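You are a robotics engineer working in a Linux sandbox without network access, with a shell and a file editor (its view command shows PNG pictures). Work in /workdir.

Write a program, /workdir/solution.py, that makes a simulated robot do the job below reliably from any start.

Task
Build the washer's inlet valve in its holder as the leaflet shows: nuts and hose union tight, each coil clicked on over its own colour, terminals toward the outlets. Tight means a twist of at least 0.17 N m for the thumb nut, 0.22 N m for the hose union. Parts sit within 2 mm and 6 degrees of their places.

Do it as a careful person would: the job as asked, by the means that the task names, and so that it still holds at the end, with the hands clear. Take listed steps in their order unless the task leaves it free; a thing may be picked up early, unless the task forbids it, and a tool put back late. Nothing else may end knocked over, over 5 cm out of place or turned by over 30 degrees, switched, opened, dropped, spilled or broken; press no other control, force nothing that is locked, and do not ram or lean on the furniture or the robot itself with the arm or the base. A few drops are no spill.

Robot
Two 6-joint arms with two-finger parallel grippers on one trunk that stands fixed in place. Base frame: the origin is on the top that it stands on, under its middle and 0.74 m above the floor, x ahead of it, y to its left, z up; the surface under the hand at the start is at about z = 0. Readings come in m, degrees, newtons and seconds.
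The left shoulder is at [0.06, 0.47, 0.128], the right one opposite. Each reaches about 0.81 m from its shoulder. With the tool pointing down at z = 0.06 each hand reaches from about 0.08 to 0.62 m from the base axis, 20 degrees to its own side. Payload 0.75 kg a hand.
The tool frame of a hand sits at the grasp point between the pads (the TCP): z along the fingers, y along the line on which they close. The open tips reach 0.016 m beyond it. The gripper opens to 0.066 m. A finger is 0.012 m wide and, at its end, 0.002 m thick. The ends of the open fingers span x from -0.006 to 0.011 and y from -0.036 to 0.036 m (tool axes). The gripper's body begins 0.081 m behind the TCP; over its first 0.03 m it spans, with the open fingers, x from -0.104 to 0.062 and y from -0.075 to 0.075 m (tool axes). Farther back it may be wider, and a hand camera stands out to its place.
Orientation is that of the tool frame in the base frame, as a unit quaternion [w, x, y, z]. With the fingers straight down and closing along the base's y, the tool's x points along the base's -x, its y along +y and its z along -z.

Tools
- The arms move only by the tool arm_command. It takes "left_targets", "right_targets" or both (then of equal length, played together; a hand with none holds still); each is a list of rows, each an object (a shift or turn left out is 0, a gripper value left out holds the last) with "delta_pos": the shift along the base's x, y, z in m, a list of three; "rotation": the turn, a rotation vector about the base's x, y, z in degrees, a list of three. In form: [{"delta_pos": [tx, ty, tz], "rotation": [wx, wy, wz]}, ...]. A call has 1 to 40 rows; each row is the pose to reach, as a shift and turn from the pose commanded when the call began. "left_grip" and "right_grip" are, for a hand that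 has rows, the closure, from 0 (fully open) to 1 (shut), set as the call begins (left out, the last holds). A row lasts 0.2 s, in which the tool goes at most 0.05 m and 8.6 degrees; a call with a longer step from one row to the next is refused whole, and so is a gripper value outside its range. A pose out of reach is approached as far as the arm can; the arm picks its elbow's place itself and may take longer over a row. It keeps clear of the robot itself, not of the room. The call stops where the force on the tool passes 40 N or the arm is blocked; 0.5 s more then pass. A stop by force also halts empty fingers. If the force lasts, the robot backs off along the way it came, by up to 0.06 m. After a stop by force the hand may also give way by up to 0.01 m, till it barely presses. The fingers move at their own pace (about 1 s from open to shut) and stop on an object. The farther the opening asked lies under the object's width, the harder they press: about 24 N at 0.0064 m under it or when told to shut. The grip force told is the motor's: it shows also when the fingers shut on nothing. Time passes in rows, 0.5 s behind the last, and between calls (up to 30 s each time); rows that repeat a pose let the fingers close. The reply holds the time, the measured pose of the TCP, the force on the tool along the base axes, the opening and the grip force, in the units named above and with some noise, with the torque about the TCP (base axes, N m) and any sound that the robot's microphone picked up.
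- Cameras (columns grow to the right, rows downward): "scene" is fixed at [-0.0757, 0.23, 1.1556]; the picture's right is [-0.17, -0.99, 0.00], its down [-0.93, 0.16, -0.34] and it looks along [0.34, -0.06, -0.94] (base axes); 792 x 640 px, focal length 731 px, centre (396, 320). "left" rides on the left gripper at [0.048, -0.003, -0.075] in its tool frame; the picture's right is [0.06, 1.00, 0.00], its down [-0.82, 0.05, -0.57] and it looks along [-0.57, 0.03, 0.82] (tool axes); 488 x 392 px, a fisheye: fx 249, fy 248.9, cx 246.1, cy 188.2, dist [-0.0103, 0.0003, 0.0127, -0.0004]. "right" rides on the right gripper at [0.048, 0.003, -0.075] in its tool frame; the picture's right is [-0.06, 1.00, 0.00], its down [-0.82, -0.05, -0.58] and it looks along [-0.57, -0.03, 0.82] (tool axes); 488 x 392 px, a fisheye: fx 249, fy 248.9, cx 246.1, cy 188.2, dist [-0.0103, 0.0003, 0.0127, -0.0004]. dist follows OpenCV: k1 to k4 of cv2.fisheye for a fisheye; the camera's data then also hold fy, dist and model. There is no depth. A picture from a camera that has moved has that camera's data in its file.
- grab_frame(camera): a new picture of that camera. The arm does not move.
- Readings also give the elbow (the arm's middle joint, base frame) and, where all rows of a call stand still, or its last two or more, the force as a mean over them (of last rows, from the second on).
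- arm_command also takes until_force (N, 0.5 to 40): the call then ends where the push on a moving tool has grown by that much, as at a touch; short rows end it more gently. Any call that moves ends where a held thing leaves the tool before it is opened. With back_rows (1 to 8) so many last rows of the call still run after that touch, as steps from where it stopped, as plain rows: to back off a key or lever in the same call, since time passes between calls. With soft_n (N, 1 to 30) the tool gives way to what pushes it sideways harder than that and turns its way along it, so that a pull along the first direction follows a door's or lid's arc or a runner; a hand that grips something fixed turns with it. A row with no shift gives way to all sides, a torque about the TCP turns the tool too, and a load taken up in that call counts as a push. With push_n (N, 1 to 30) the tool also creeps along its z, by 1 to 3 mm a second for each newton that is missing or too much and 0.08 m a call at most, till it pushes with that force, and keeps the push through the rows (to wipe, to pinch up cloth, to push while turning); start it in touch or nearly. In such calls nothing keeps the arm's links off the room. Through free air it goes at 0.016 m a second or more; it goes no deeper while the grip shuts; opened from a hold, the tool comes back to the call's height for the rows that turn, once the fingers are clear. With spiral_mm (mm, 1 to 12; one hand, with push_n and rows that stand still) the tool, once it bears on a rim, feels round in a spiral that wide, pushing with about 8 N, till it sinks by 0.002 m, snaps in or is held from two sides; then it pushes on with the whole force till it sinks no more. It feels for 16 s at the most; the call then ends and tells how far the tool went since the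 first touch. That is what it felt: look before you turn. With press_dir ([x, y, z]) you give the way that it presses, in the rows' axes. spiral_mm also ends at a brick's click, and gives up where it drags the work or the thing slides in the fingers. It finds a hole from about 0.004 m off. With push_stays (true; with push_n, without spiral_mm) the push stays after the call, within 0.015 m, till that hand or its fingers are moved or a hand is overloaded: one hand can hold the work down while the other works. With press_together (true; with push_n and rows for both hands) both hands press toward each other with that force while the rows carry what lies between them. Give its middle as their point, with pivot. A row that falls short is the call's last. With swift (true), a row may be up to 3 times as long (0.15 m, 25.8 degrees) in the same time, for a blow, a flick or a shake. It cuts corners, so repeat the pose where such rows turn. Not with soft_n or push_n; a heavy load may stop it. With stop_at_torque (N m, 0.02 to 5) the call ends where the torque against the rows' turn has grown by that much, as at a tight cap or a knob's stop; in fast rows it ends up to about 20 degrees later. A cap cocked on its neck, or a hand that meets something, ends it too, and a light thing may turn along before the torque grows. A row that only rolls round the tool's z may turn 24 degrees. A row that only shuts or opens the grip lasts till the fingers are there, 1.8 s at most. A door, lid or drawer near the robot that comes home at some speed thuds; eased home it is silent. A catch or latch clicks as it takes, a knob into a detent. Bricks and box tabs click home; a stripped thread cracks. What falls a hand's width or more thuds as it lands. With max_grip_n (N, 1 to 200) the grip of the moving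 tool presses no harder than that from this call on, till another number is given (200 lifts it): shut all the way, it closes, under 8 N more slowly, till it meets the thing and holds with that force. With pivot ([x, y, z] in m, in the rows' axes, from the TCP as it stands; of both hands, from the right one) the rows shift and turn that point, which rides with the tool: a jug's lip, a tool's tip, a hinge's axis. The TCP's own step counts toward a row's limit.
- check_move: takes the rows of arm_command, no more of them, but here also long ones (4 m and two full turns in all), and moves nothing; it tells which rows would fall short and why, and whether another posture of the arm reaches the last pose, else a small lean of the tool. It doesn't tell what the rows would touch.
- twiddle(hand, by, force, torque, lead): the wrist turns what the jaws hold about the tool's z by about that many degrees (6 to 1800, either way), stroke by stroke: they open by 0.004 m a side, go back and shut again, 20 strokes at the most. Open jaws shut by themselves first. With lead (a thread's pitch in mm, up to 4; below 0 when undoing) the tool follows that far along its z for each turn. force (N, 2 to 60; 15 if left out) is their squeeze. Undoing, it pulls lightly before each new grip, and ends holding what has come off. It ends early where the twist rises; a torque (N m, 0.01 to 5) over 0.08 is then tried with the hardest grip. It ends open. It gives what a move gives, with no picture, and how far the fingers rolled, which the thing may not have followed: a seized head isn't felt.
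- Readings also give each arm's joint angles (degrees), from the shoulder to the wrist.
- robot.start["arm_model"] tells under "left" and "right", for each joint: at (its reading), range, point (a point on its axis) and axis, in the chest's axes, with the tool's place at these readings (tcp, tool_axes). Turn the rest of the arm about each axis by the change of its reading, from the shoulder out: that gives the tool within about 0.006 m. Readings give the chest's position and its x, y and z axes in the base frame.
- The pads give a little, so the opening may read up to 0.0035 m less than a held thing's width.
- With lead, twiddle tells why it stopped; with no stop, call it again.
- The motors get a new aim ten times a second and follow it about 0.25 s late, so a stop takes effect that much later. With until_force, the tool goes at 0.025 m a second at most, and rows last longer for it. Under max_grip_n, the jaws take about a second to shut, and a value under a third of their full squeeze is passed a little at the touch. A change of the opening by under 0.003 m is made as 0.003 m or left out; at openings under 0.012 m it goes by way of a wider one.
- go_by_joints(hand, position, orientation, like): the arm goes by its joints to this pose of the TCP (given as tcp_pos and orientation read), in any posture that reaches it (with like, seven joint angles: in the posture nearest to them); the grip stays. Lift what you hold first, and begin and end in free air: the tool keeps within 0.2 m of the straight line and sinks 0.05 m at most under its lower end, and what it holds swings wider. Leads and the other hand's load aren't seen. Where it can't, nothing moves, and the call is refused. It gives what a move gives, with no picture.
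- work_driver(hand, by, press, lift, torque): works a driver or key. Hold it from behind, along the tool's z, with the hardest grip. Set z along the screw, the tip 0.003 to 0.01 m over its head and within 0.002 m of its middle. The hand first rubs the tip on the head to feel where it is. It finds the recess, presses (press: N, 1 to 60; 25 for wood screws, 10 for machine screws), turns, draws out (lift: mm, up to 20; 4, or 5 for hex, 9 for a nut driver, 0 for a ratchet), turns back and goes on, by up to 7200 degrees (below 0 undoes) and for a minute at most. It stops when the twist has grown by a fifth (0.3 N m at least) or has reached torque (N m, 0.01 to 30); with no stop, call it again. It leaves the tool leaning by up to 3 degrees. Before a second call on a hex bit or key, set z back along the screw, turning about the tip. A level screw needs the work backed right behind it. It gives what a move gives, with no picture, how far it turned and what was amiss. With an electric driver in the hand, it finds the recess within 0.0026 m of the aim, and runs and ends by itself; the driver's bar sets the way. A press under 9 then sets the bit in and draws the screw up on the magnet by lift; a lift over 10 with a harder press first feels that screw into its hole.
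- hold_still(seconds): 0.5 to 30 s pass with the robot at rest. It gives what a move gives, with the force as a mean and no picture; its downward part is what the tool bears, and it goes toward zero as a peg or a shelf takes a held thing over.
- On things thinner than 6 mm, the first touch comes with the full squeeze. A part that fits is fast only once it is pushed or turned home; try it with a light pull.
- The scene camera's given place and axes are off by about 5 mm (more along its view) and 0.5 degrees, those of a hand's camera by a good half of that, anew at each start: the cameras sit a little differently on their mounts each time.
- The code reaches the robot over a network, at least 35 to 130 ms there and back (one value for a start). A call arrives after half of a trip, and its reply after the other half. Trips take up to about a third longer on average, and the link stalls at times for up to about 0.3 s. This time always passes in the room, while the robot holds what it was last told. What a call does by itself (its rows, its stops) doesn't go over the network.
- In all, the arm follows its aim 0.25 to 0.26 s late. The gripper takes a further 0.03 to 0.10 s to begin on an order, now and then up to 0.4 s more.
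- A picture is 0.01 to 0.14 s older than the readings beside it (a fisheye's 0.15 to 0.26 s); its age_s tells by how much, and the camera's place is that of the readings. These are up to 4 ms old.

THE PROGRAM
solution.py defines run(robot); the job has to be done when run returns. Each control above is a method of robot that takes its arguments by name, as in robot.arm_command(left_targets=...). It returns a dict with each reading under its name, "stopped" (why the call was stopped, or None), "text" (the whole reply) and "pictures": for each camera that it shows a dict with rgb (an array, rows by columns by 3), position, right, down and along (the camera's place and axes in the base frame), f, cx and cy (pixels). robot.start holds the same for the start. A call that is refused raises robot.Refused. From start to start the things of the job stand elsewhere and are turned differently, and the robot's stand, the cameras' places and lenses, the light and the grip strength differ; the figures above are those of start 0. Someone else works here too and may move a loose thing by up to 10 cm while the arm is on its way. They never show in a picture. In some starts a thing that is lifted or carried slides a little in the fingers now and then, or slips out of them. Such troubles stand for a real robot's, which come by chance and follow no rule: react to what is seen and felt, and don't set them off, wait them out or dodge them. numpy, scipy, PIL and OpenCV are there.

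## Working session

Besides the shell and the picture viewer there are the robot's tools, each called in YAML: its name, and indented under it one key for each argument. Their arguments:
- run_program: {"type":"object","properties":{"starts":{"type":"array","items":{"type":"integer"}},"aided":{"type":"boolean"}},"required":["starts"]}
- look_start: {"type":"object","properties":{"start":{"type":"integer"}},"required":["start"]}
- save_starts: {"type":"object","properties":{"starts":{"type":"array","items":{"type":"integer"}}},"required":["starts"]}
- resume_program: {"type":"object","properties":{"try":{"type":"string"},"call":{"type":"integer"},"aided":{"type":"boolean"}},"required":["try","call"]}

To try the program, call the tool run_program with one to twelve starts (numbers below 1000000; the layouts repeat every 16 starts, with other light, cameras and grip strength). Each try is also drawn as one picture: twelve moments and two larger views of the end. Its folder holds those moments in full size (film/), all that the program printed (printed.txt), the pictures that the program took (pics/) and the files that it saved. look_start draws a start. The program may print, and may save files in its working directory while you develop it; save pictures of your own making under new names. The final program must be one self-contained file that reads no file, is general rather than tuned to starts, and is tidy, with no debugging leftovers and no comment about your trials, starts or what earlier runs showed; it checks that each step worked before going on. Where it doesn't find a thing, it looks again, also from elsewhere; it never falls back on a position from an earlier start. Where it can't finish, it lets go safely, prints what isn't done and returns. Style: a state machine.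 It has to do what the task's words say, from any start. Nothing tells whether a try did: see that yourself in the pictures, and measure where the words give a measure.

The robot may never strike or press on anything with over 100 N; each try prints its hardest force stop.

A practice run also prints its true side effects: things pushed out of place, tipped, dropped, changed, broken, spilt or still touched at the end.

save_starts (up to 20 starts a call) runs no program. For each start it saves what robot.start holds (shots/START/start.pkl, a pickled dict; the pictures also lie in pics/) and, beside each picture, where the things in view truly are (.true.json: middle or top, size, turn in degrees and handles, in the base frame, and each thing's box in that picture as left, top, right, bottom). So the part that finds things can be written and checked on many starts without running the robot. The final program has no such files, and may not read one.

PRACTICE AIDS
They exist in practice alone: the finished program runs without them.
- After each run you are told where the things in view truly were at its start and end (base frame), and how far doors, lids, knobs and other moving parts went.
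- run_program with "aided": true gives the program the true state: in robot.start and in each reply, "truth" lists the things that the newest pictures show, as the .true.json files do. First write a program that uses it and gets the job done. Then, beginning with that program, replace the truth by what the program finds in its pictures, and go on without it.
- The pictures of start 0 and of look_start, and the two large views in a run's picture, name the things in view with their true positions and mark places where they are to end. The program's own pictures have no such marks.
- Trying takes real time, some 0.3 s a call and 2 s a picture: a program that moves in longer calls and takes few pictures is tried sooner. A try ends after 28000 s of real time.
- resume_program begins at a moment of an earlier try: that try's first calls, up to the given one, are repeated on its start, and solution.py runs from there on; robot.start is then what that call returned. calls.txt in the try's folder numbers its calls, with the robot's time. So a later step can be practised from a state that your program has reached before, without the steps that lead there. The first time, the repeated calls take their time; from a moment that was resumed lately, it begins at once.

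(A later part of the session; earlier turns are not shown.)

```bash
cd /workdir; cat src/d_arm.py src/e_calib.py src/f_kinds.py
```

```text
# ---------------------------------------------------------------- arms

class Trouble(Exception):
    """A step did not work out."""


POINTING_DOWN = np.diag([-1.0, 1.0, -1.0])


def hand_axes(yaw, pitch=0.0):
    """Fingers down with the camera looking along the heading yaw; pitch swings the tips that way."""
    return turn(yaw * EZ) @ turn(-pitch * EY) @ POINTING_DOWN


def heading_and_lean(axes):
    swing = np.cross(-EZ, axes[:, 2])
    lean = swing / np.sinc(np.arccos(np.clip(-axes[2, 2], -1, 1)) / np.pi)
    return Pose(R=turn(-lean) @ axes @ POINTING_DOWN).yaw, lean


class Chain:
    """The kinematics of an arm's six moving joints."""

    def __init__(self, model, chest):
        self.used = [i for i, (low, high) in enumerate(model["range"]) if high > low]
        self.start = np.radians(model["at"])[self.used]
        self.limits = np.radians(model["range"])[self.used]
        self.points = chest(np.array(model["point"])[self.used])
        self.axes = unit(np.array(model["axis"], float)[self.used]) @ chest.R.T
        self.tool = chest @ Pose(model["tcp"], squared_up(np.array(model["tool_axes"]).T))
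        self.screw = np.sign(self.axes[5] @ self.tool.R[:, 2])      # the way in which the last joint drives a screw in
        self.points[5], self.axes[5] = self.tool.p, self.screw * self.tool.R[:, 2]

    def corrected(self, offsets, shift, lean):
        """The same arm with its joints reading low by offsets, and its foot shifted and leaning."""
        shoulder = Pose(self.points[1])
        foot = shoulder.moved(shift, lean) @ shoulder.inverse
        other = copy.copy(self)
        other.start, other.points = self.start - offsets, foot(self.points)
        other.axes, other.tool = self.axes @ foot.R.T, foot @ self.tool
        return other

    def links(self, joints):
        moved, points, axes = Pose(), [], []
        for point, axis, angle in zip(self.points, self.axes, joints - self.start):
            points.append(moved(point))
            axes.append(moved.R @ axis)
            rotation = turn(axis * angle)
            moved = moved @ Pose(point - rotation @ point, rotation)
        return moved @ self.tool, np.array(points), np.array(axes)

    def pose(self, joints):
        return self.links(joints)[0]

    def jacobian(self, joints, held=Pose()):
        tool, points, axes = self.links(joints)
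        pose = tool @ held
        return pose, np.vstack([np.cross(axes, pose.p - points).T, axes.T])

    def solve(self, goal, joints):
        """The joint angles near these that give a pose, or None."""
        for _ in range(25):
            pose, jacobian = self.jacobian(joints)
            way = pose.way_to(goal)
            if np.abs(way).max() < 1e-6:
                return joints
            step = np.linalg.solve(jacobian.T @ jacobian + 1e-7 * np.eye(6), jacobian.T @ way)
            joints = joints + step * min(1, 0.3 / np.abs(step).max())
        return None


class Arm:
    """One arm. Poses are true ones: the joints' offsets and friction are allowed for here."""

    BAND = np.array([0.22, 0.62, 0.36, 0.28, 0.33, 0.28]) * DEG     # lead at which friction lets a joint go
    SAG = np.array([[0, 1.85, 1.2, 2, 2, 0], [0, 1, 0, 0, 0, 0]]) * DEG     # per metre of the hand's and elbow's lever
    LEVERS = np.array([0.65, 0.65, 0.5, 0.2, 0.2, 0])       # the farthest that the TCP gets from each axis
    WIDEST = 0.066
    ELBOW = np.array([20, 165]) * DEG
    WRIST_BEND = 10 * DEG       # the least: a straight wrist cannot follow every turn

    def __init__(self, robot, side):
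        start = robot.start
        self.robot, self.side = robot, side
        chest = Pose(start["chest position"], np.array(start["chest axes"]).T)
        self.chain = self.told = Chain(start["arm_model"][side], chest)
        self.shoulder = self.told.points[1]
        self.wrist = self.told.tool.inverse(self.told.points[4]) * EZ       # in the tool's frame
        straight = np.r_[self.told.start[:2], self.ELBOW[0], self.told.start[3:]]
        self.stretch = np.linalg.norm(self.told.pose(straight)(self.wrist) - self.shoulder)
        self.clicked = False
        self.read(start)
        self.mount = self.told_mount = self.pose.inverse @ camera_pose(start["pictures"][side])
        self.resync()
        self.commanded.R = POINTING_DOWN

    def read(self, reply):
        """Takes the joint angles that agree best with all of the readings."""
        joints = np.radians(reply[self.side + "_joint angles"])[self.chain.used]
        w, x, y, z = reply[self.side + "_orientation"]
        told = Pose(reply[self.side + "_tcp_pos"], Rotation.from_quat([x, y, z, w]).as_matrix())
        pose, jacobian = self.told.jacobian(joints)
        weights = np.repeat([1 / (0.06 * MM), 1 / (0.06 * DEG)], 3)
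        system = np.vstack([jacobian * weights[:, None], np.eye(6) / (0.035 * DEG)])
        self.joints = joints + np.linalg.lstsq(system, np.r_[pose.way_to(told) * weights, np.zeros(6)], rcond=None)[0]
        self.opening, self.squeeze, self.force, self.torque = (
            reply[self.side + name] for name in ("_opening", "_grasp_force", "_wrist_force", "_torque"))
        self.clicked |= bool(re.search("heard:.*(snap|click)", reply["text"]))
        self.reply = reply

    def resync(self):
        """Takes the commanded pose to be the one that holds the arm where it is."""
        self.extra = np.zeros(6)            # what the joints need hereabouts besides their sag
        self.note_aim(self.resting(self.joints))

    def note_aim(self, aim):
        self.aim, self.commanded = aim, self.told.pose(aim)

    def resting(self, joints):
        """The aim at which the arm rests at these readings, with no load on its friction."""
        tool, points, axes = self.told.links(joints)
        hand, elbow = ((np.cross(weight - points, EZ) * axes).sum(1) for weight in (tool(-0.1 * EZ), points[2]))
        return joints + hand * self.SAG[0] + elbow * self.SAG[1] + np.clip(self.extra, -1.6 * DEG, 1.6 * DEG)

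    @property
    def pose(self):
        return self.chain.pose(self.joints)

    def azimuth(self, point):
        return np.arctan2(point[1] - self.shoulder[1], point[0] - self.shoulder[0])

    def radius(self, point):
        return np.hypot(*(point[:2] - self.shoulder[:2]))

    def view(self):
        """A picture of the hand's camera, taken once the arm has come to rest."""
        self.wait()
        return View(self.robot.grab_frame(camera=self.side)["pictures"][self.side], self)

    def side_view(self):
        """A picture with the hand rolled by about a quarter turn."""
        angle = self.chain.screw * self.aim[5]
        aims = self.rolled(angle - np.copysign(80 * DEG, angle), 20 * DEG)
        self.send(aims[:max(self.clear_rows(aims), 0)])
        return self.view()

    def grip(self, opening):
        """Brings the fingers to an opening, or onto what lies between them."""
        self.send([self.aim] * 2, opening)

    def relax(self, opening=None):
        """Stops pushing, and only then opens."""
        self.send(list(np.linspace(self.aim, self.resting(self.joints), 4)[1:]))
        if opening:
            self.grip(opening)

    def wait(self, seconds=0.5):
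        self.read(self.robot.hold_still(seconds=seconds))

    def rows(self, aims):
        ways = [self.commanded.way_to(self.told.pose(aim)) for aim in aims]
        return [{"delta_pos": way[:3].tolist(), "rotation": np.degrees(way[3:]).tolist()} for way in ways]

    def send(self, aims, opening=None, **options):
        """Plays these joint aims as rows; tells whether they ran to their end."""
        for first in range(0, len(aims), 40):
            batch = aims[first:first + 40]
            options[self.side + "_targets"] = self.rows(batch)
            if opening is not None:
                options[self.side + "_grip"] = float(np.clip(1 - opening / self.WIDEST, 0, 1))
            self.read(self.robot.arm_command(**options))
            self.note_aim(batch[-1])
            if self.reply["stopped"] or "out of reach" in self.reply["text"]:
                self.resync()
                if "left the tool" in str(self.reply["stopped"]):
                    raise Trouble("it slipped out of the fingers")
                return False
        return True

    def polar(self, pose):
        heading, lean = heading_and_lean(pose.R)
        azimuth = self.azimuth(pose.p)
        return np.r_[self.radius(pose.p), azimuth, pose.p[2], wrapped(heading - azimuth), turn(-azimuth * EZ) @ lean]

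    def unpolar(self, values):
        radius, azimuth, z, heading = values[:4]
        swing = turn(azimuth * EZ)
        place = np.r_[(self.shoulder + radius * swing[:, 0])[:2], z]
        return Pose(place, swing @ turn(values[4:]) @ hand_axes(heading))

    def plan(self, goals, pace):
        """Joint readings, one a row, on a way through these poses."""
        path = [self.joints]
        for goal in goals:
            path += self.arc(path[-1], goal, pace) or self.swing(path[-1], goal, pace)
            path += path[-1:] * (goal is not goals[-1])     # a pause keeps the arm from cutting the corner
        return np.array(path[1:])

    def arc(self, joints, goal, pace):
        """The way round the shoulder to a pose, or None where the arm cannot follow it."""
        a, b, path = self.polar(self.chain.pose(joints)), self.polar(goal), []
        length = np.linalg.norm([b[0] - a[0], max(a[0], b[0]) * (b[1] - a[1]), b[2] - a[2]])
        angle = abs(b[1] - a[1] + b[3] - a[3]) + np.linalg.norm(b[4:] - a[4:]) + 0.5 * abs(b[1] - a[1])
        count = int(max(length / pace, angle / (6.5 * DEG))) + 1
        for share in np.arange(1, count + 1) / count:
            before, joints = joints, self.chain.solve(self.unpolar(a + share * (b - a)), joints)
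            if joints is None or not self.allows(joints, DEG) or np.abs(joints - before).max() > 20 * DEG:
                return None
            path.append(joints)
        return path

    def swing(self, joints, goal, pace):
        """The way to a pose with each joint turning evenly."""
        end = self.posture(goal, DEG)
        if end is None:
            raise Trouble("a pose is out of the %s arm's reach" % self.side)
        say("SWING", np.degrees(joints).round().tolist(), np.degrees(end).round().tolist())  # DEV
        change = np.abs(end - joints)
        count = int(max(change @ self.LEVERS / pace, change.sum() / (6.5 * DEG))) + 1
        return list(np.linspace(joints, end, count + 1)[1:])

    def posture(self, pose, margin=6 * DEG):
        """The joint readings at a pose, or None where it is out of reach."""
        joints = self.chain.start
        if np.linalg.norm(pose(self.wrist) - self.shoulder) > self.stretch:
            return None
        a, b = self.polar(self.chain.pose(joints)), self.polar(pose)
        for share in (0.5, 1):
            joints = self.chain.solve(self.unpolar(a + share * (b - a)), joints)
            if joints is None:
                return None
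        return joints if self.allows(joints, margin) else None

    def way_up(self, pose, height):
        """Poses from this one up to a height: straight up as far as the arm reaches, then toward an easier posture."""
        if pose.p[2] > height:
            return []
        place, way = self.polar(pose), []
        for z in np.linspace(place[2], height, 7)[1:]:
            below, place = place, np.r_[place[:2], z, place[3:]]
            for step in range(30):
                pose = self.unpolar(place)
                if self.posture(pose, 3 * DEG) is not None:
                    break
                place[0] += 3 * MM * np.sign(0.38 - self.radius(pose(self.wrist)))
                place[3:] *= 1 if 3 * MM * step < z - below[2] else 0.97
            if place[0] != below[0] and not way:
                way.append(below)
        return [self.unpolar(values) for values in way + [place]]

    def allows(self, joints, margin):
        low, high = self.chain.limits.T.copy()
        (low[2], high[2]), low[4] = self.ELBOW, self.WRIST_BEND
        return bool(((joints > low + margin) & (joints < high - margin)).all())

    def clear_rows(self, aims):
        """Asks the robot how many of these aims the arm can follow without meeting the robot itself."""
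        answer = self.robot.check_move(**{self.side + "_targets": self.rows(aims)})
        short = re.search(r"fall short: rows? (\d+)", answer["text"])
        return int(short[1]) - 2 if short else len(aims)

    def move(self, *goals, pace=0.035, opening=None, free=True):
        """Goes through these poses. free tells that nothing is touched, so that the arm can learn from its miss."""
        if not goals:
            return
        path = self.plan(goals, pace)
        before = path[-2] if len(path) > 1 else self.joints
        path = np.vstack([path[:-1], before + np.outer([0.6, 0.88, 1], path[-1] - before)])
        recent = path - np.vstack([np.tile(self.joints, (4, 1)), path])[:len(path)]
        way = np.clip(recent / (0.15 * DEG), -1, 1)
        self.extra *= np.exp(-np.linalg.norm((path[-1] - self.joints)[:5]) / (25 * DEG))
        aims = [self.resting(joints) + lead for joints, lead in zip(path, way * self.BAND)]
        if not self.send(aims + [aims[-1], self.resting(path[-1])], opening):
            raise Trouble("the %s arm was stopped: %s" % (self.side, self.reply["stopped"] or "out of reach"))
        if free:
            short = (path[-1] - self.joints) * (np.abs(way[-1]) > 0.9)
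            self.extra += 0.6 * short
            self.note_aim(self.aim - 0.2 * short)

    def rolled(self, to, pace):
        """Aims that turn the last joint alone to an angle, which counts the way that drives a screw in."""
        goal = np.r_[self.aim[:5], self.chain.screw * to]
        return list(np.linspace(self.aim, goal, int(abs(goal[5] - self.aim[5]) / pace) + 2)[1:])

    def roll_range(self):
        """The angles between which the open hand can roll where it is."""
        self.send(self.rolled(0, 22 * DEG))
        ends = []
        for end in (-160 * DEG, 160 * DEG):
            aims = [self.aim] + self.rolled(end, 10 * DEG)
            ends.append(self.chain.screw * aims[max(self.clear_rows(aims[1:]), 0)][5])
        return ends

    def twist(self, to, pace, torque):
        """Rolls toward an angle; tells whether it met that torque on the way."""
        if self.send(self.rolled(to, pace), stop_at_torque=torque):
            return False
        if "torque" not in str(self.reply["stopped"]):
            raise Trouble("the %s hand was stopped: %s" % (self.side, self.reply["stopped"]))
        return True

    def nudge(self, change):
        """Shifts some joints by a little, while friction keeps the others where they are."""
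        before, way = self.joints, np.sign(change)
        rest = self.resting(before + change)
        self.send([rest + way * self.BAND / 2] * 2 + [rest])
        short = way * (before + change - self.joints)
        stuck = way * (self.joints - before) < 0.025 * DEG
< truncated lines 311-345 >
...le @ (pose.way_to(goal) + above * arc)
            self.tries = attempt  # DEV
            if max(np.hypot(*error[:2]), abs(error[2]), np.hypot(*error[3:5]), abs(error[5])) < 1 + attempt / 20:
                break
            self.nudge(fewest_joints(scale @ jacobian, error))


def fewest_joints(jacobian, error):
    """A small joint change that brings a scaled error well under one, moving as few joints as it can."""
    def best(chosen):
        part = jacobian[:, chosen]
        change = np.zeros(6)
        change[chosen] = np.linalg.solve(part.T @ part + np.eye(len(chosen)) / (2 * DEG) ** 2, part.T @ error)
        return np.linalg.norm(error - jacobian @ change), change

    chosen = list(range(6))
    while len(chosen) > 1:
        fewer = min(([j for j in chosen if j != drop] for drop in chosen), key=lambda rest: best(rest)[0])
        if best(fewer)[0] > 0.75:
            break
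        chosen = fewer
    return best(chosen)[1]


# ---------------------------------------------------------------- calibration on the table's texture

CELL = 0.7 * MM
PATCH = 20


def table_colour(views):
    """The table fills most of the views, so its colour is their usual one."""
    return np.median(np.vstack([view.image[::4, ::4][view.clear[::4, ::4] > 0] for view in views]), 0)


def table_mask(colours, arm):
    """1 for the colours that this arm's camera gives the bare table, in light or shade."""
    red, green, blue = np.moveaxis(np.log((colours + 3) / arm.table_colour), -1, 0)
    tint = np.log(arm.table_colour[2] / arm.table_colour[0])
    bare = (blue - red > -0.55 * tint) & (blue - red < 0.6) & (blue - green < 0.35) & (blue - green > -0.15) & (blue > -0.8)
    return bare.astype(np.float32)


class TableMap:
    """The table's fine texture in a view, as seen from straight above on a grid that all views share."""

    SIZE = 640

    def __init__(self, view):
        middle = view.pose.p + 0.3 * view.pose.p[2] * view.pose.R[:, 2]
        self.corner = np.round(middle[:2] / CELL).astype(int) - self.SIZE // 2
        x, y = np.meshgrid(*(CELL * (self.corner[:, None] + np.arange(self.SIZE))), indexing="ij")
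        points = np.stack([x, y, 0 * x], -1)
        pixels = view.pixels(points)
        bare = cv2.erode(table_mask(view.image, view.arm), np.ones((7, 7))) * view.clear
        sharp = ((points - view.pose.p) ** 2).sum(2) < 0.45 * view.pose.p[2]
        valid = ((sample(bare, pixels) > 0.99) & sharp).astype(np.float32)
        shade = sample(np.log(view.image.sum(2) + 1), pixels) * valid
        fine, coarse = (cv2.GaussianBlur(shade, (0, 0), s) / (cv2.GaussianBlur(valid, (0, 0), s) + 1e-6)
                        for s in (1.2, 5))
        self.texture = (fine - coarse) * valid
        self.cover = cv2.blur(valid, (2 * PATCH + 1,) * 2) > 0.97

    def covers(self, cell, margin):
        i, j = cell - self.corner
        return min(i, j) >= margin and max(i, j) < self.SIZE - margin and self.cover[i, j]

    def patch(self, cell, half):
        i, j = cell - self.corner
        return self.texture[i - half:i + half + 1, j - half:j + half + 1]


def peak_offset(before, at, after):
    return 0.5 * (before - after) / np.minimum(before - 2 * at + after, -1e-9)


def match_table(views, search):
    """Pairs of views, and their pairs of rays, that show the same spot of the table."""
    maps, pairs, rays = [TableMap(view) for view in views], [], []
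    low, high = np.min([m.corner for m in maps], 0), np.max([m.corner for m in maps], 0) + TableMap.SIZE
    for cell in np.stack(np.meshgrid(*map(np.arange, low, high, (30, 30))), -1).reshape(-1, 2):
        seen = [k for k, m in enumerate(maps) if m.covers(cell, PATCH + search)]
        if len(seen) < 2:
            continue
        spot = np.r_[cell * CELL, 0]
        a = min(seen, key=lambda k: np.linalg.norm(views[k].pose.p - spot))
        for b in seen:
            if b == a:
                continue
            score = cv2.matchTemplate(maps[b].patch(cell, PATCH + search), maps[a].patch(cell, PATCH),
                                      cv2.TM_CCOEFF_NORMED)
            i, j = np.unravel_index(score.argmax(), score.shape)
            if score[i, j] > 0.55 and 0 < min(i, j) and max(i, j) < 2 * search:
                shift = [i + peak_offset(*score[i - 1:i + 2, j]), j + peak_offset(*score[i, j - 1:j + 2]), search]
                pairs.append((a, b))
                rays.append((views[a].pose.inverse(spot), views[b].pose.inverse(spot + (np.array(shift) - search) * CELL)))
    return np.array(pairs), unit(np.array(rays).reshape(-1, 2, 3))


def match_equations(poses, pairs, rays, scale):
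    """Normal equations for small moves of the cameras that bring matched rays together, and the misses in pixels."""
    places, axes = np.array([pose.p for pose in poses]), np.array([pose.R for pose in poses])

    def misses(moves):
        p = [places[pairs[:, k]] + moves[6 * k:6 * k + 3] for k in (0, 1)]
        R = [(turn(moves[6 * k + 3:6 * k + 6]) @ axes)[pairs[:, k]] for k in (0, 1)]
        ray = np.einsum("nij,nj->ni", R[0], rays[:, 0])
        spots = p[0] - ray * (p[0][:, 2:] / ray[:, 2:])
        return 250 * (unit(np.einsum("nji,nj->ni", R[1], spots - p[1])) - rays[:, 1])

    miss = misses(np.zeros(12))
    slopes = np.stack([(misses(1e-6 * e) - miss) / 1e-6 for e in np.eye(12)], -1)
    jacobian = np.zeros((len(pairs), 3, len(poses), 6))
    for k in (0, 1):
        jacobian[np.arange(len(pairs)), :, pairs[:, k]] = slopes[..., 6 * k:6 * k + 6]
    jacobian, size = jacobian.reshape(miss.size, -1), np.linalg.norm(miss, axis=1)
    weighted = jacobian.T / np.repeat(0.3 ** 2 * (1 + (size / scale) ** 2), 3)
    return weighted @ jacobian, weighted @ miss.ravel(), size


ARM_ERRORS = np.r_[[2 * DEG] * 6, [2 * MM] * 3, [0.3 * DEG] * 2, [3 * MM] * 3, [0.3 * DEG] * 3]
READING_ERRORS = np.repeat([0.15 * MM, 0.05 * DEG], 3)


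def with_errors(arm, errors):
    """The chain and the camera's mount under errors of the joints, of the foot and of the mount."""
    chain = arm.told.corrected(errors[:6], errors[6:9], np.r_[errors[9:11], 0])
    return chain, arm.told_mount.moved(errors[11:14], errors[14:])


def calibrate(arms, views):
    """Corrects the arms' chains and mounts so that all views agree; returns each arm's count of good matches."""
    for arm in arms:
        arm.table_colour = table_colour([view for view in views if view.arm is arm])
    count = len(ARM_ERRORS)
    owner = np.array([arms.index(view.arm) for view in views])
    spread = np.r_[np.tile(ARM_ERRORS, len(arms)), np.tile(READING_ERRORS, len(views))]
    values = np.zeros(len(spread))
    errors, wobble = values[:count * len(arms)].reshape(-1, count), values[count * len(arms):].reshape(-1, 6)

    def cameras(change):
        settings = [with_errors(arm, own + change) for arm, own in zip(arms, errors)]
        return [settings[k][0].pose(view.joints) @ settings[k][1] for view, k in zip(views, owner)]

    for search, noise in ((48, 1.5), (10, 0.7), (4, 0.4)):
        pairs, rays = match_table(views, search)
        if len(pairs) < 30:
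            return [0] * len(arms)
        poses = cameras(0)
        effect = np.zeros((len(views), 6, len(arms), count))
        for column, change in enumerate(1e-6 * np.eye(count)):
            effect[np.arange(len(views)), :, owner, column] = [a.way_to(b) / 1e-6 for a, b in zip(poses, cameras(change))]
        effect = np.hstack([effect.reshape(wobble.size, -1), np.eye(wobble.size)])
        for scale in np.geomspace(search / 2, noise, 10):
            poses = [pose.moved(way[:3], way[3:]) for pose, way in zip(cameras(0), wobble)]
            normal, pull, size = match_equations(poses, pairs, rays, scale)
            values -= np.linalg.solve(effect.T @ normal @ effect + np.diag(spread ** -2),
                                      effect.T @ pull + values / spread ** 2)
        for arm, own in zip(arms, errors):
            arm.chain, arm.mount = with_errors(arm, own)
        for view in views:
            view.place()
    calibrate.info = errors, wobble, size  # DEV
    return [int(((size < 1) & (owner[pairs] == k).all(1)).sum()) for k in range(len(arms))]


# ---------------------------------------------------------------- the things of the job

class Kind:
    """A kind of thing: its shape, spots (mm) that show its colour, and the turns (degrees) by which it may fall over."""

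    def __init__(self, name, shape, spots, period=0, step=1.5, falls=()):
        self.name, self.shape, self.spots = name, shape, np.array(spots, float) * MM
        self.period = period * DEG          # the turn after which it looks the same; 0 if round
        self.step, self.scale = step * MM, np.ones(3)
        self.corners = np.vstack([piece.corners for piece in shape])
        self.radius, self.height = np.hypot(*self.corners[:, :2].T).max(), self.corners[:, 2].max()
        self.stances = [Pose()] + [self.grounded(self.centred(turn(fall * DEG))) for fall in falls]

    def centred(self, axes, place=np.zeros(3)):
        """Its pose when it is turned so and has its middle at that place."""
        return Pose(place - axes[:, 2] * self.height / 2, axes)

    def flipped(self, pose):
        """That pose with top and bottom changing places."""
        return pose @ Pose(self.height * EZ, turn(np.pi * EY))

    def grounded(self, pose):
        """That pose, brought up or down till it touches the table."""
        return pose.raised(-pose(self.corners)[:, 2].min())

    def squashed(self, share):
        """The same kind, pressed together along its y to this share of its width."""
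        other = copy.copy(self)
        other.scale = np.array([1, share, 1])
        return other

    def edges(self, eye):
        """Points on the edges that it shows to the eye, and the edges' directions there."""
        eye = eye / self.scale
        points, ways = joined(piece.edges(eye, self.step) for piece in self.shape)
        shown = ~hidden(self.shape, eye, points)
        return points[shown] * self.scale, unit(ways[shown] * self.scale)

    def alike(self, pose):
        """The poses in which it looks as in this one."""
        return [pose @ upright(0, 0, 0, yaw) for yaw in np.arange(0, 359 * DEG, self.period or 15 * DEG)]


def spots_round(radius, z):
    return [(radius * np.cos(a), radius * np.sin(a), z) for a in np.arange(8) * np.pi / 4]


BORES = (-40, 0, 40)
STUDS = (-80, 80)
INLET = 62
FLANGE = 15.3       # the top of the strainer's, on which the seal lies

HOLDER = Kind("holder", [Box((-118, 118), (-73, 73), (0, 11.8)), Box((-20, 20), (-71, -61), (11.8, 22))]
              + [Ring(3, 12, x, y) for x in (-100, 100) for y in (-60, 60)]
              + [Box((s * 97.7, s * 108), (-45, 15), (11.8, 24.8), rims=(1,)) for s in (-1, 1)]
              + [Box((s * 64, s * 94.7), (-15 + t * 21.5, -15 + t * 30), (11.8, 24.8), rims=(1,))
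                 for s in (-1, 1) for t in (-1, 1)],
              [(x, y, 12) for x in (-40, 0, 40) for y in (-30, 0, 30, 55)], 360, 4)
BODY = Kind("body", [Box((-94, 94), (-18, 18), (0, 23.8), 2), Box((-16, 16), (18, 77.7), (0, 17), 2),
                     Rod(13, (17, 45.1), 0, INLET, rims=(1,)), Ring(9.3, 45.1, 0, INLET)]
            + [piece for x in BORES for piece in (
                Ring(12.1, 23.8, x), Rod(6.6, (-25.5, -18), x, 8.5, rims=(0,), along_y=True),
                Rod(5.6, (-40, -25.5), x, 8.5, rims=(0,), along_y=True))]
            + [piece for x in STUDS for piece in (
                Box((x - 12, x + 12), (-12, 12), (23.8, 27.8), rims=(1,)), Rod(3, (27.8, 47.3), x, rims=(1,)))],
            [(x, y, 24) for x in (-60, -20, 20, 60) for y in (-12, 12)], 360, 2.5)
DIAPHRAGM = Kind("diaphragm", [Rod(11.5, (0, 3)), Rod(6, (3, 15.7), rims=(1,)), Ring(4, 15.7)],
                 spots_round(9.5, 3), falls=(113 * EY, 180 * EY))
RACK = Kind("rack", [Box((-85, 85), (-20, 20), (0, 14))], [(x, 13, 14) for x in (-45, 0, 45)], 180, 4)
STAND = Kind("stand", [Box((s * 54, s * 66), (-24.5, 24.5), (0, 14)) for s in (-1, 1)], [], 180, 4)
PLUNGER = Kind("plunger", [Rod(3.5, (0.6, 29.4)), Ring(2.8, 0), Ring(2.8, 30)], [(0, 0, 30)], step=0.6, falls=(90 * EY,))
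TUBE = Kind("guide tube", [Rod(11.5, (0, 4.5), rims=(0,)), Rod(15, (4.5, 8.4)), Rod(8.65, (8.4, 41), rims=(1,))],
            spots_round(4, 42), falls=(101 * EY, 180 * EY))
PLATE = Kind("clamp plate", [Box((-92.5, 92.5), (-16, 16), (0, 3.8), 5)] + [Ring(10.2, 3.8, x) for x in BORES]
             + [Ring(4.2, 3.8, x) for x in STUDS], [(x, y, 4) for x in (-60, -20, 20, 60) for y in (-9, 9)], 180, 2.5)
NUT = Kind("thumb nut", [Rod(6.9, (0, 3.4), rims=(0,)), Rod(10.9, (3.4, 13.8)), Ring(3, 13.8), Ring(3.6, 0)],
           spots_round(7, 14), falls=(90 * EY, 180 * EY))
STRAINER = Kind("strainer", [Rod(8.6, (0, 13), rims=(0,)), Rod(12, (13, FLANGE)), Rod(6, (FLANGE, 27), rims=(1,)),
                             Ring(3.6, 27)], spots_round(9.5, FLANGE), falls=(75 * EY, 117 * EY, 180 * EY))
SEAL = Kind("seal", [Rod(11, (0, 0.9), rims=(), sides=False), Rod(11.9, (0.9, 4.8)), Ring(6.9, 4.8)], spots_round(9.5, 5))
UNION = Kind("hose union", [Rod(17.5, (0, 19)), Rod(8.5, (19, 42.3), rims=(1,)), Ring(6.6, 42.3), Ring(13.5, 0)],
             spots_round(14, 19), falls=(90 * EY, 111 * EY, 180 * EY))
COIL = Kind("coil", [Box((-15.1, 15.1), (-15.1, 15.1), (0, 26.1), 4), Ring(9.1, 26.1), Ring(9.1, 0),
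                     Box((-8.9, 8.9), (-22.8, -15), (4, 17.8))]
            + [Box((s * 1.7, s * 7), (-19.5, -18.6), (17.8, 25), rims=(1,)) for s in (-1, 1)],
            spots_round(12, 26), 360, falls=(90 * EY, -90 * EY, 180 * EY, 90 * EX, -90 * EX))


class Thing:
    def __init__(self, kind, pose, support=1.0):
        self.kind, self.pose, self.support = kind, pose, support

    def hides(self, eye, points):
        inward = self.pose.inverse
        return hidden(self.kind.shape, inward(eye), inward(points))

    def distance(self, points):
        points = self.pose.inverse(points)
        return np.min([piece.distance(points) for piece in self.kind.shape], 0)

    def gap(self, points):
        """As distance, but the points in its holes count as just clear of it."""
        distance, inside = self.distance(points), self.pose.inverse(points)
        for ring in self.kind.shape:
            if isinstance(ring, Ring):
                distance[(np.hypot(*(inside - ring.centre)[:, :2].T) < ring.radius + 1 * MM) & (distance < 0)] = 0
        return distance

    def neighbours(self, things):
        return [other for other in things if other is not self
                and np.linalg.norm(other.pose.p - self.pose.p) < other.kind.radius + self.kind.radius + 0.05]

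    @property
    def top(self):
        return self.pose(self.kind.corners)[:, 2].max()

    @property
    def bottom(self):
        return self.pose(self.kind.corners)[:, 2].min()

    @property
    def middle(self):
        return self.pose(self.kind.height / 2 * EZ)

    @property
    def fallen(self):
        return self.pose.tilt > 30 * DEG
```

```bash
cd /workdir; sed -n 305,350p src/d_arm.py; cat src/g_see.py
```

```text
        """Shifts some joints by a little, while friction keeps the others where they are."""
        before, way = self.joints, np.sign(change)
        rest = self.resting(before + change)
        self.send([rest + way * self.BAND / 2] * 2 + [rest])
        short = way * (before + change - self.joints)
        stuck = way * (self.joints - before) < 0.025 * DEG
        self.extra += way * np.where(stuck, np.maximum(0.5 * short, 0) + 0.07 * DEG, 0.5 * short)

    def dip(self, depth):
        """Lowers the hand by the shoulder alone, so that the other joints keep their places; it presses but lightly."""
        goal = self.joints - depth / self.chain.jacobian(self.joints)[1][2, 1] * np.eye(6)[1]
        way = np.sign(goal - self.joints)
        for more in (0.1 * DEG, 0.55 * DEG):
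            short = way @ (goal - self.joints)
            if short > 0.2 * DEG:
                peak = self.resting(goal) + way * (self.BAND + more)
                self.send([peak - way * short * share for share in (0.6, 0.3, 0, 0)] + [peak - way * self.BAND])

    def bear_down(self, depth):
        """Aims the shoulder so far past its friction that the hand presses lightly, and follows down by that depth."""
        change = -depth / self.chain.jacobian(self.joints)[1][2, 1]
        shoulder = self.resting(self.joints)[1] + change + np.sign(change) * self.BAND[1]
        self.send([np.r_[self.aim[0], shoulder, self.aim[2:]]])

    def push(self, pose, force):
        """Presses the tool down on a pose, harder and harder, till something clicks or it bears that force."""
        for lead in np.arange(pose.p[2] - self.pose.p[2] + 4 * MM, 2 * MM * force, 3 * MM):
            joints = self.chain.solve(pose.raised(-lead), self.joints)
            if joints is None or not self.send([self.resting(joints)] * 2) or self.clicked or self.force[2] > force:
                break
        self.relax()

    def settle(self, goal, held=Pose(), side=0.6 * MM, height=1.0 * MM, yaw=1.0 * DEG, above=0.0):
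        """Nudges till the frame held (in the tool's) lies about that near the goal, or else that far above it, on the
        arc along which the shoulder alone will lower it there."""
        scale = np.diag(1 / np.array([side, side, height, 0.9 * DEG, 0.9 * DEG, yaw]))
        for attempt in range(18):
            pose, jacobian = self.chain.jacobian(self.joints, held)
            arc = jacobian[:, 1] / jacobian[2, 1] * (above > 0)
            scale[:2, 2] = -arc[:2] / side
            error = scale @ (pose.way_to(goal) + above * arc)
            self.tries = attempt  # DEV
            if max(np.hypot(*error[:2]), abs(error[2]), np.hypot(*error[3:5]), abs(error[5])) < 1 + attempt / 20:
                break
            self.nudge(fewest_joints(scale @ jacobian, error))



# ---------------------------------------------------------------- finding things by their edges

def in_sight(view, points, blockers=()):
    """The points' pixels, and which of them nothing is known to hide."""
    pixels = view.pixels(points)
    shown = sample(view.clear, pixels[None])[0] > 0.99
    for thing in blockers:
        shown &= ~thing.hides(view.pose.p, points)
    return pixels, shown


def nearest_edges(view, pixels, normals, reach):
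    """How many pixels along each normal the likeliest edge lies, and how sure an edge it is (0 to 1)."""
    steps = np.arange(-reach - 1.5, reach + 1.51, 0.5)
    lines = pixels[:, None] + steps[:, None] * normals[:, None]
    along = normals[:, None, ::-1] * (1, -1)
    profile = sum(sample(view.image, lines + k * along, cv2.INTER_CUBIC) for k in (-1, 0, 1)) / 3
    slope = np.linalg.norm(profile[:, 2:] - profile[:, :-2], axis=2)
    before, at, after = slope[:, :-2], slope[:, 1:-1], slope[:, 2:]
    merit = np.sqrt(at) * (at >= before) * (at > after) * np.exp(-0.85 * (steps[2:-2] / reach) ** 2)
    best = np.arange(len(pixels)), merit.argmax(1)
    contrast = at[best] * (merit[best] > 0) / (profile[:, 2:-2].mean(2)[best] + 60)
    offsets = steps[2:-2][best[1]] + 0.5 * np.clip(peak_offset(before[best], at[best], after[best]), -1, 1)
    return offsets, np.clip(contrast / 0.14, 0, 1) ** 2


FLAT = np.array([10 * MM, 10 * MM, 0.2 * MM, 0.1 * DEG, 0.1 * DEG, 10 * DEG])
LOOSE = np.repeat([5 * MM, 10 * DEG], 3)


def fit(kind, pose, views, spread=FLAT, reaches=(4, 3, 2, 1.5, 1.5), blockers=(), axes=np.eye(3)):
    """The thing near this pose whose edges lie best on those in the views; spread (along axes) holds it back."""
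    both = np.kron(np.eye(2), axes)
    stiffness, guess, support = both @ np.diag(spread ** -2.0) @ both.T, pose, 0.0
    if not kind.period:
        stiffness[3:, 3:] += np.outer(pose.R[:, 2], pose.R[:, 2]) / (0.1 * DEG) ** 2
    for reach in reaches:
        normal, pull, found, sought = stiffness.copy(), stiffness @ pose.way_to(guess), 0.0, 0
        for view in views:
            points, ways = kind.edges(pose.inverse(view.pose.p))
            points, ways = pose(points), ways @ pose.R.T
            pixels, shown = in_sight(view, points, blockers)
            if shown.sum() < 6:
                continue
            points, ways, pixels = points[shown], ways[shown], pixels[shown]
            slopes = np.stack([view.pixels(points + 1e-5 * axis) - pixels for axis in np.eye(3)], 1) / 1e-5
            along = np.einsum("nk,nkc->nc", ways, slopes)
            normals = unit(along[:, ::-1] * (1, -1) + 1e-9)
            offsets, sure = nearest_edges(view, pixels, normals, reach)
            shift = np.einsum("nkc,nc->nk", slopes, normals)
            jacobian = np.hstack([shift, np.cross(points - pose.p, shift)])
            share = np.minimum(np.linalg.norm(along, axis=1) * kind.step / 3, 1)
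            weights = share * sure / (1 + (offsets / (0.3 * reach + 0.2)) ** 2) ** 2
            normal += jacobian.T @ (jacobian * weights[:, None])
            pull += jacobian.T @ (weights * offsets)
            found, sought = found + (share * sure * np.exp(-offsets ** 2)).sum(), sought + share.sum()
        way = np.linalg.solve(normal, pull)
        pose, support = pose.moved(way[:3], way[3:]), found / (sought + 5)
    return Thing(kind, pose, support)


def best_fit(kind, poses, views, spread=FLAT, **options):
    """The best of the fits that begin at each of these poses."""
    return max((fit(kind, pose, views, spread, **options) for pose in poses), key=lambda thing: thing.support)


def fit_around(kind, pose, views, blockers):
    """The best fit within some millimetres of a pose."""
    starts = [pose.moved((x * MM, y * MM, 0)) for x, y in product((-5, -2.5, 0, 2.5, 5), repeat=2)]
    rough = best_fit(kind, starts, views, reaches=(3, 2), blockers=blockers)
    return fit(kind, rough.pose, views, reaches=(2, 1.5, 1.5), blockers=blockers)


def blind_to(things, view):
    """The same view with the edges of these things left out."""
    blind = copy.copy(view)
    blind.clear = view.clear.copy()
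    for thing in things:
        points, ways = thing.kind.edges(thing.pose.inverse(view.pose.p))
        ends = np.stack([view.pixels(thing.pose(points + s * thing.kind.step * ways)) for s in (-0.6, 0.6)], 1)
        shown = in_sight(view, thing.pose(points), thing.neighbours(things))[1]
        cv2.polylines(blind.clear, ends[shown].round().astype(np.int32), False, 0, 2)
    return blind


def colours_at(view, points, blockers):
    """The colours of those points that are in sight."""
    pixels, shown = in_sight(view, points, blockers)
    return sample(view.image, pixels[None])[0][shown]


def colour_of(thing, views, spots=None, blockers=()):
    """The usual colour at a thing's spots, in shares of the table's."""
    points = thing.pose(thing.kind.spots if spots is None else np.array(spots) * MM)
    colours = np.vstack([colours_at(view, points, blockers) / view.arm.table_colour for view in views])
    return np.median(colours, 0) if len(colours) else np.ones(3)


class EdgeMaps:
    """Level edges on which the views agree, as maps of a part of the table, one for each height asked for."""

    CELL, LAYER = 1.25 * MM, 4 * MM
    NEAR = 0.24         # how far from a camera's foot its picture is used

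    def __init__(self, views, low, high):
        self.views, self.low, self.high, self.maps = views, low, high, {}
        self.size = np.ceil((high - low) / self.CELL).astype(int)

    def at(self, height):
        """Edges as complex numbers whose angle is twice that of their normals."""
        level = round(height / MM)
        if level not in self.maps:
            total, weight = np.zeros(self.size, np.complex64), np.full(self.size, 1e-3, np.float32)
            for view in self.views:
                middle = (view.pose.p[:2] + 0.05 * view.pose.R[:2, 2] - self.low) / self.CELL
                first, last = (np.clip(middle + s * self.NEAR / self.CELL, 0, self.size).astype(int) for s in (-1, 1))
                if (last - first).min() < 8:
                    continue
                x, y = np.meshgrid(*(self.low[k] + self.CELL * np.arange(first[k], last[k]) for k in (0, 1)), indexing="ij")
                points = np.stack([x, y, 0 * x + level * MM], -1)
                pixels = view.pixels(points)
                shade = np.log(sample(view.image, pixels) + 25)
                gx, gy = (cv2.Sobel(shade, -1, k, 1 - k, scale=1 / 8) for k in (0, 1))
                edges = ((gx + 1j * gy) ** 2).sum(2) / ((gx * gx + gy * gy).sum(2) + 0.07 ** 2)
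                drop, squared = view.pose.p[2] - level * MM, ((points - view.pose.p) ** 2).sum(2)
                trust = sample(view.clear, pixels) * (0.15 * drop / np.maximum(squared, 0.15 * drop)) ** 2
                window = np.s_[first[0]:last[0], first[1]:last[1]]
                total[window] += trust * edges
                weight[window] += trust
            self.maps[level] = total / (weight + 0.05)
        return self.maps[level]

    def candidates(self, kind, stance, count):
        """The likeliest poses of a kind of thing that rests as in this one, each with its score."""
        pooled = 2 if kind.radius > 50 * MM else 1
        cell = pooled * self.CELL
        points, ways = kind.edges(stance.inverse(EZ))
        points, ways = stance(points), ways @ stance.R.T
        reach = np.hypot(*points[:, :2].T).max()
        half, levels, layers = int(reach / cell) + 2, np.round(points[:, 2] / self.LAYER), []
        for level in np.unique(levels):
            chosen = (levels == level) & (np.abs(ways[:, 2]) < 0.6)
            if chosen.sum() > 2:
                edges = self.at(points[chosen, 2].mean())
                parts = [cv2.blur(part.copy(), (2 * pooled - 1,) * 2)[::pooled, ::pooled].copy() for part in (edges.real, edges.imag)]
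                layers.append((points[chosen, :2] @ (1, 1j), ways[chosen, :2] @ (1j, -1), parts))
        best, best_yaw = np.zeros((2,) + layers[0][2][0].shape, np.float32)
        period = 2 * np.pi if np.sin(stance.tilt) > 0.1 else kind.period
        for yaw in np.arange(0, period or 1e-9, min(2 * cell / reach, 10 * DEG)):
            score = 0
            for places, normals, parts in layers:
                places, pattern = places * np.exp(1j * yaw) / cell, np.zeros((2 * half + 1,) * 2, np.complex64)
                cells = tuple(np.round(part).astype(int) + half for part in (places.real, places.imag))
                np.add.at(pattern, cells, (normals * np.exp(1j * yaw)) ** 2)
                score += sum(cv2.filter2D(edges, -1, part.copy(), borderType=cv2.BORDER_CONSTANT)
                             for edges, part in zip(parts, (pattern.real, pattern.imag)))
            best_yaw[score > best] = yaw
            best = np.maximum(best, score)
        found, total = [], sum(len(layer[0]) for layer in layers)
        for _ in range(count):
            i, j = np.unravel_index(best.argmax(), best.shape)
            found.append((best[i, j] / total, upright(*(self.low + cell * np.array([i, j])), 0, best_yaw[i, j]) @ stance))
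            cv2.circle(best, (int(j), int(i)), int(12 * MM / cell), -1, -1)
        return found


def best_views(kind, pose, views, count=6):
    """The views that show a thing there largest and most fully."""
    def merit(view):
        return in_sight(view, pose(kind.corners))[1].mean() ** 2 / np.linalg.norm(view.pose.p - pose.p) ** 2

    return sorted(views, key=merit, reverse=True)[:count]
```

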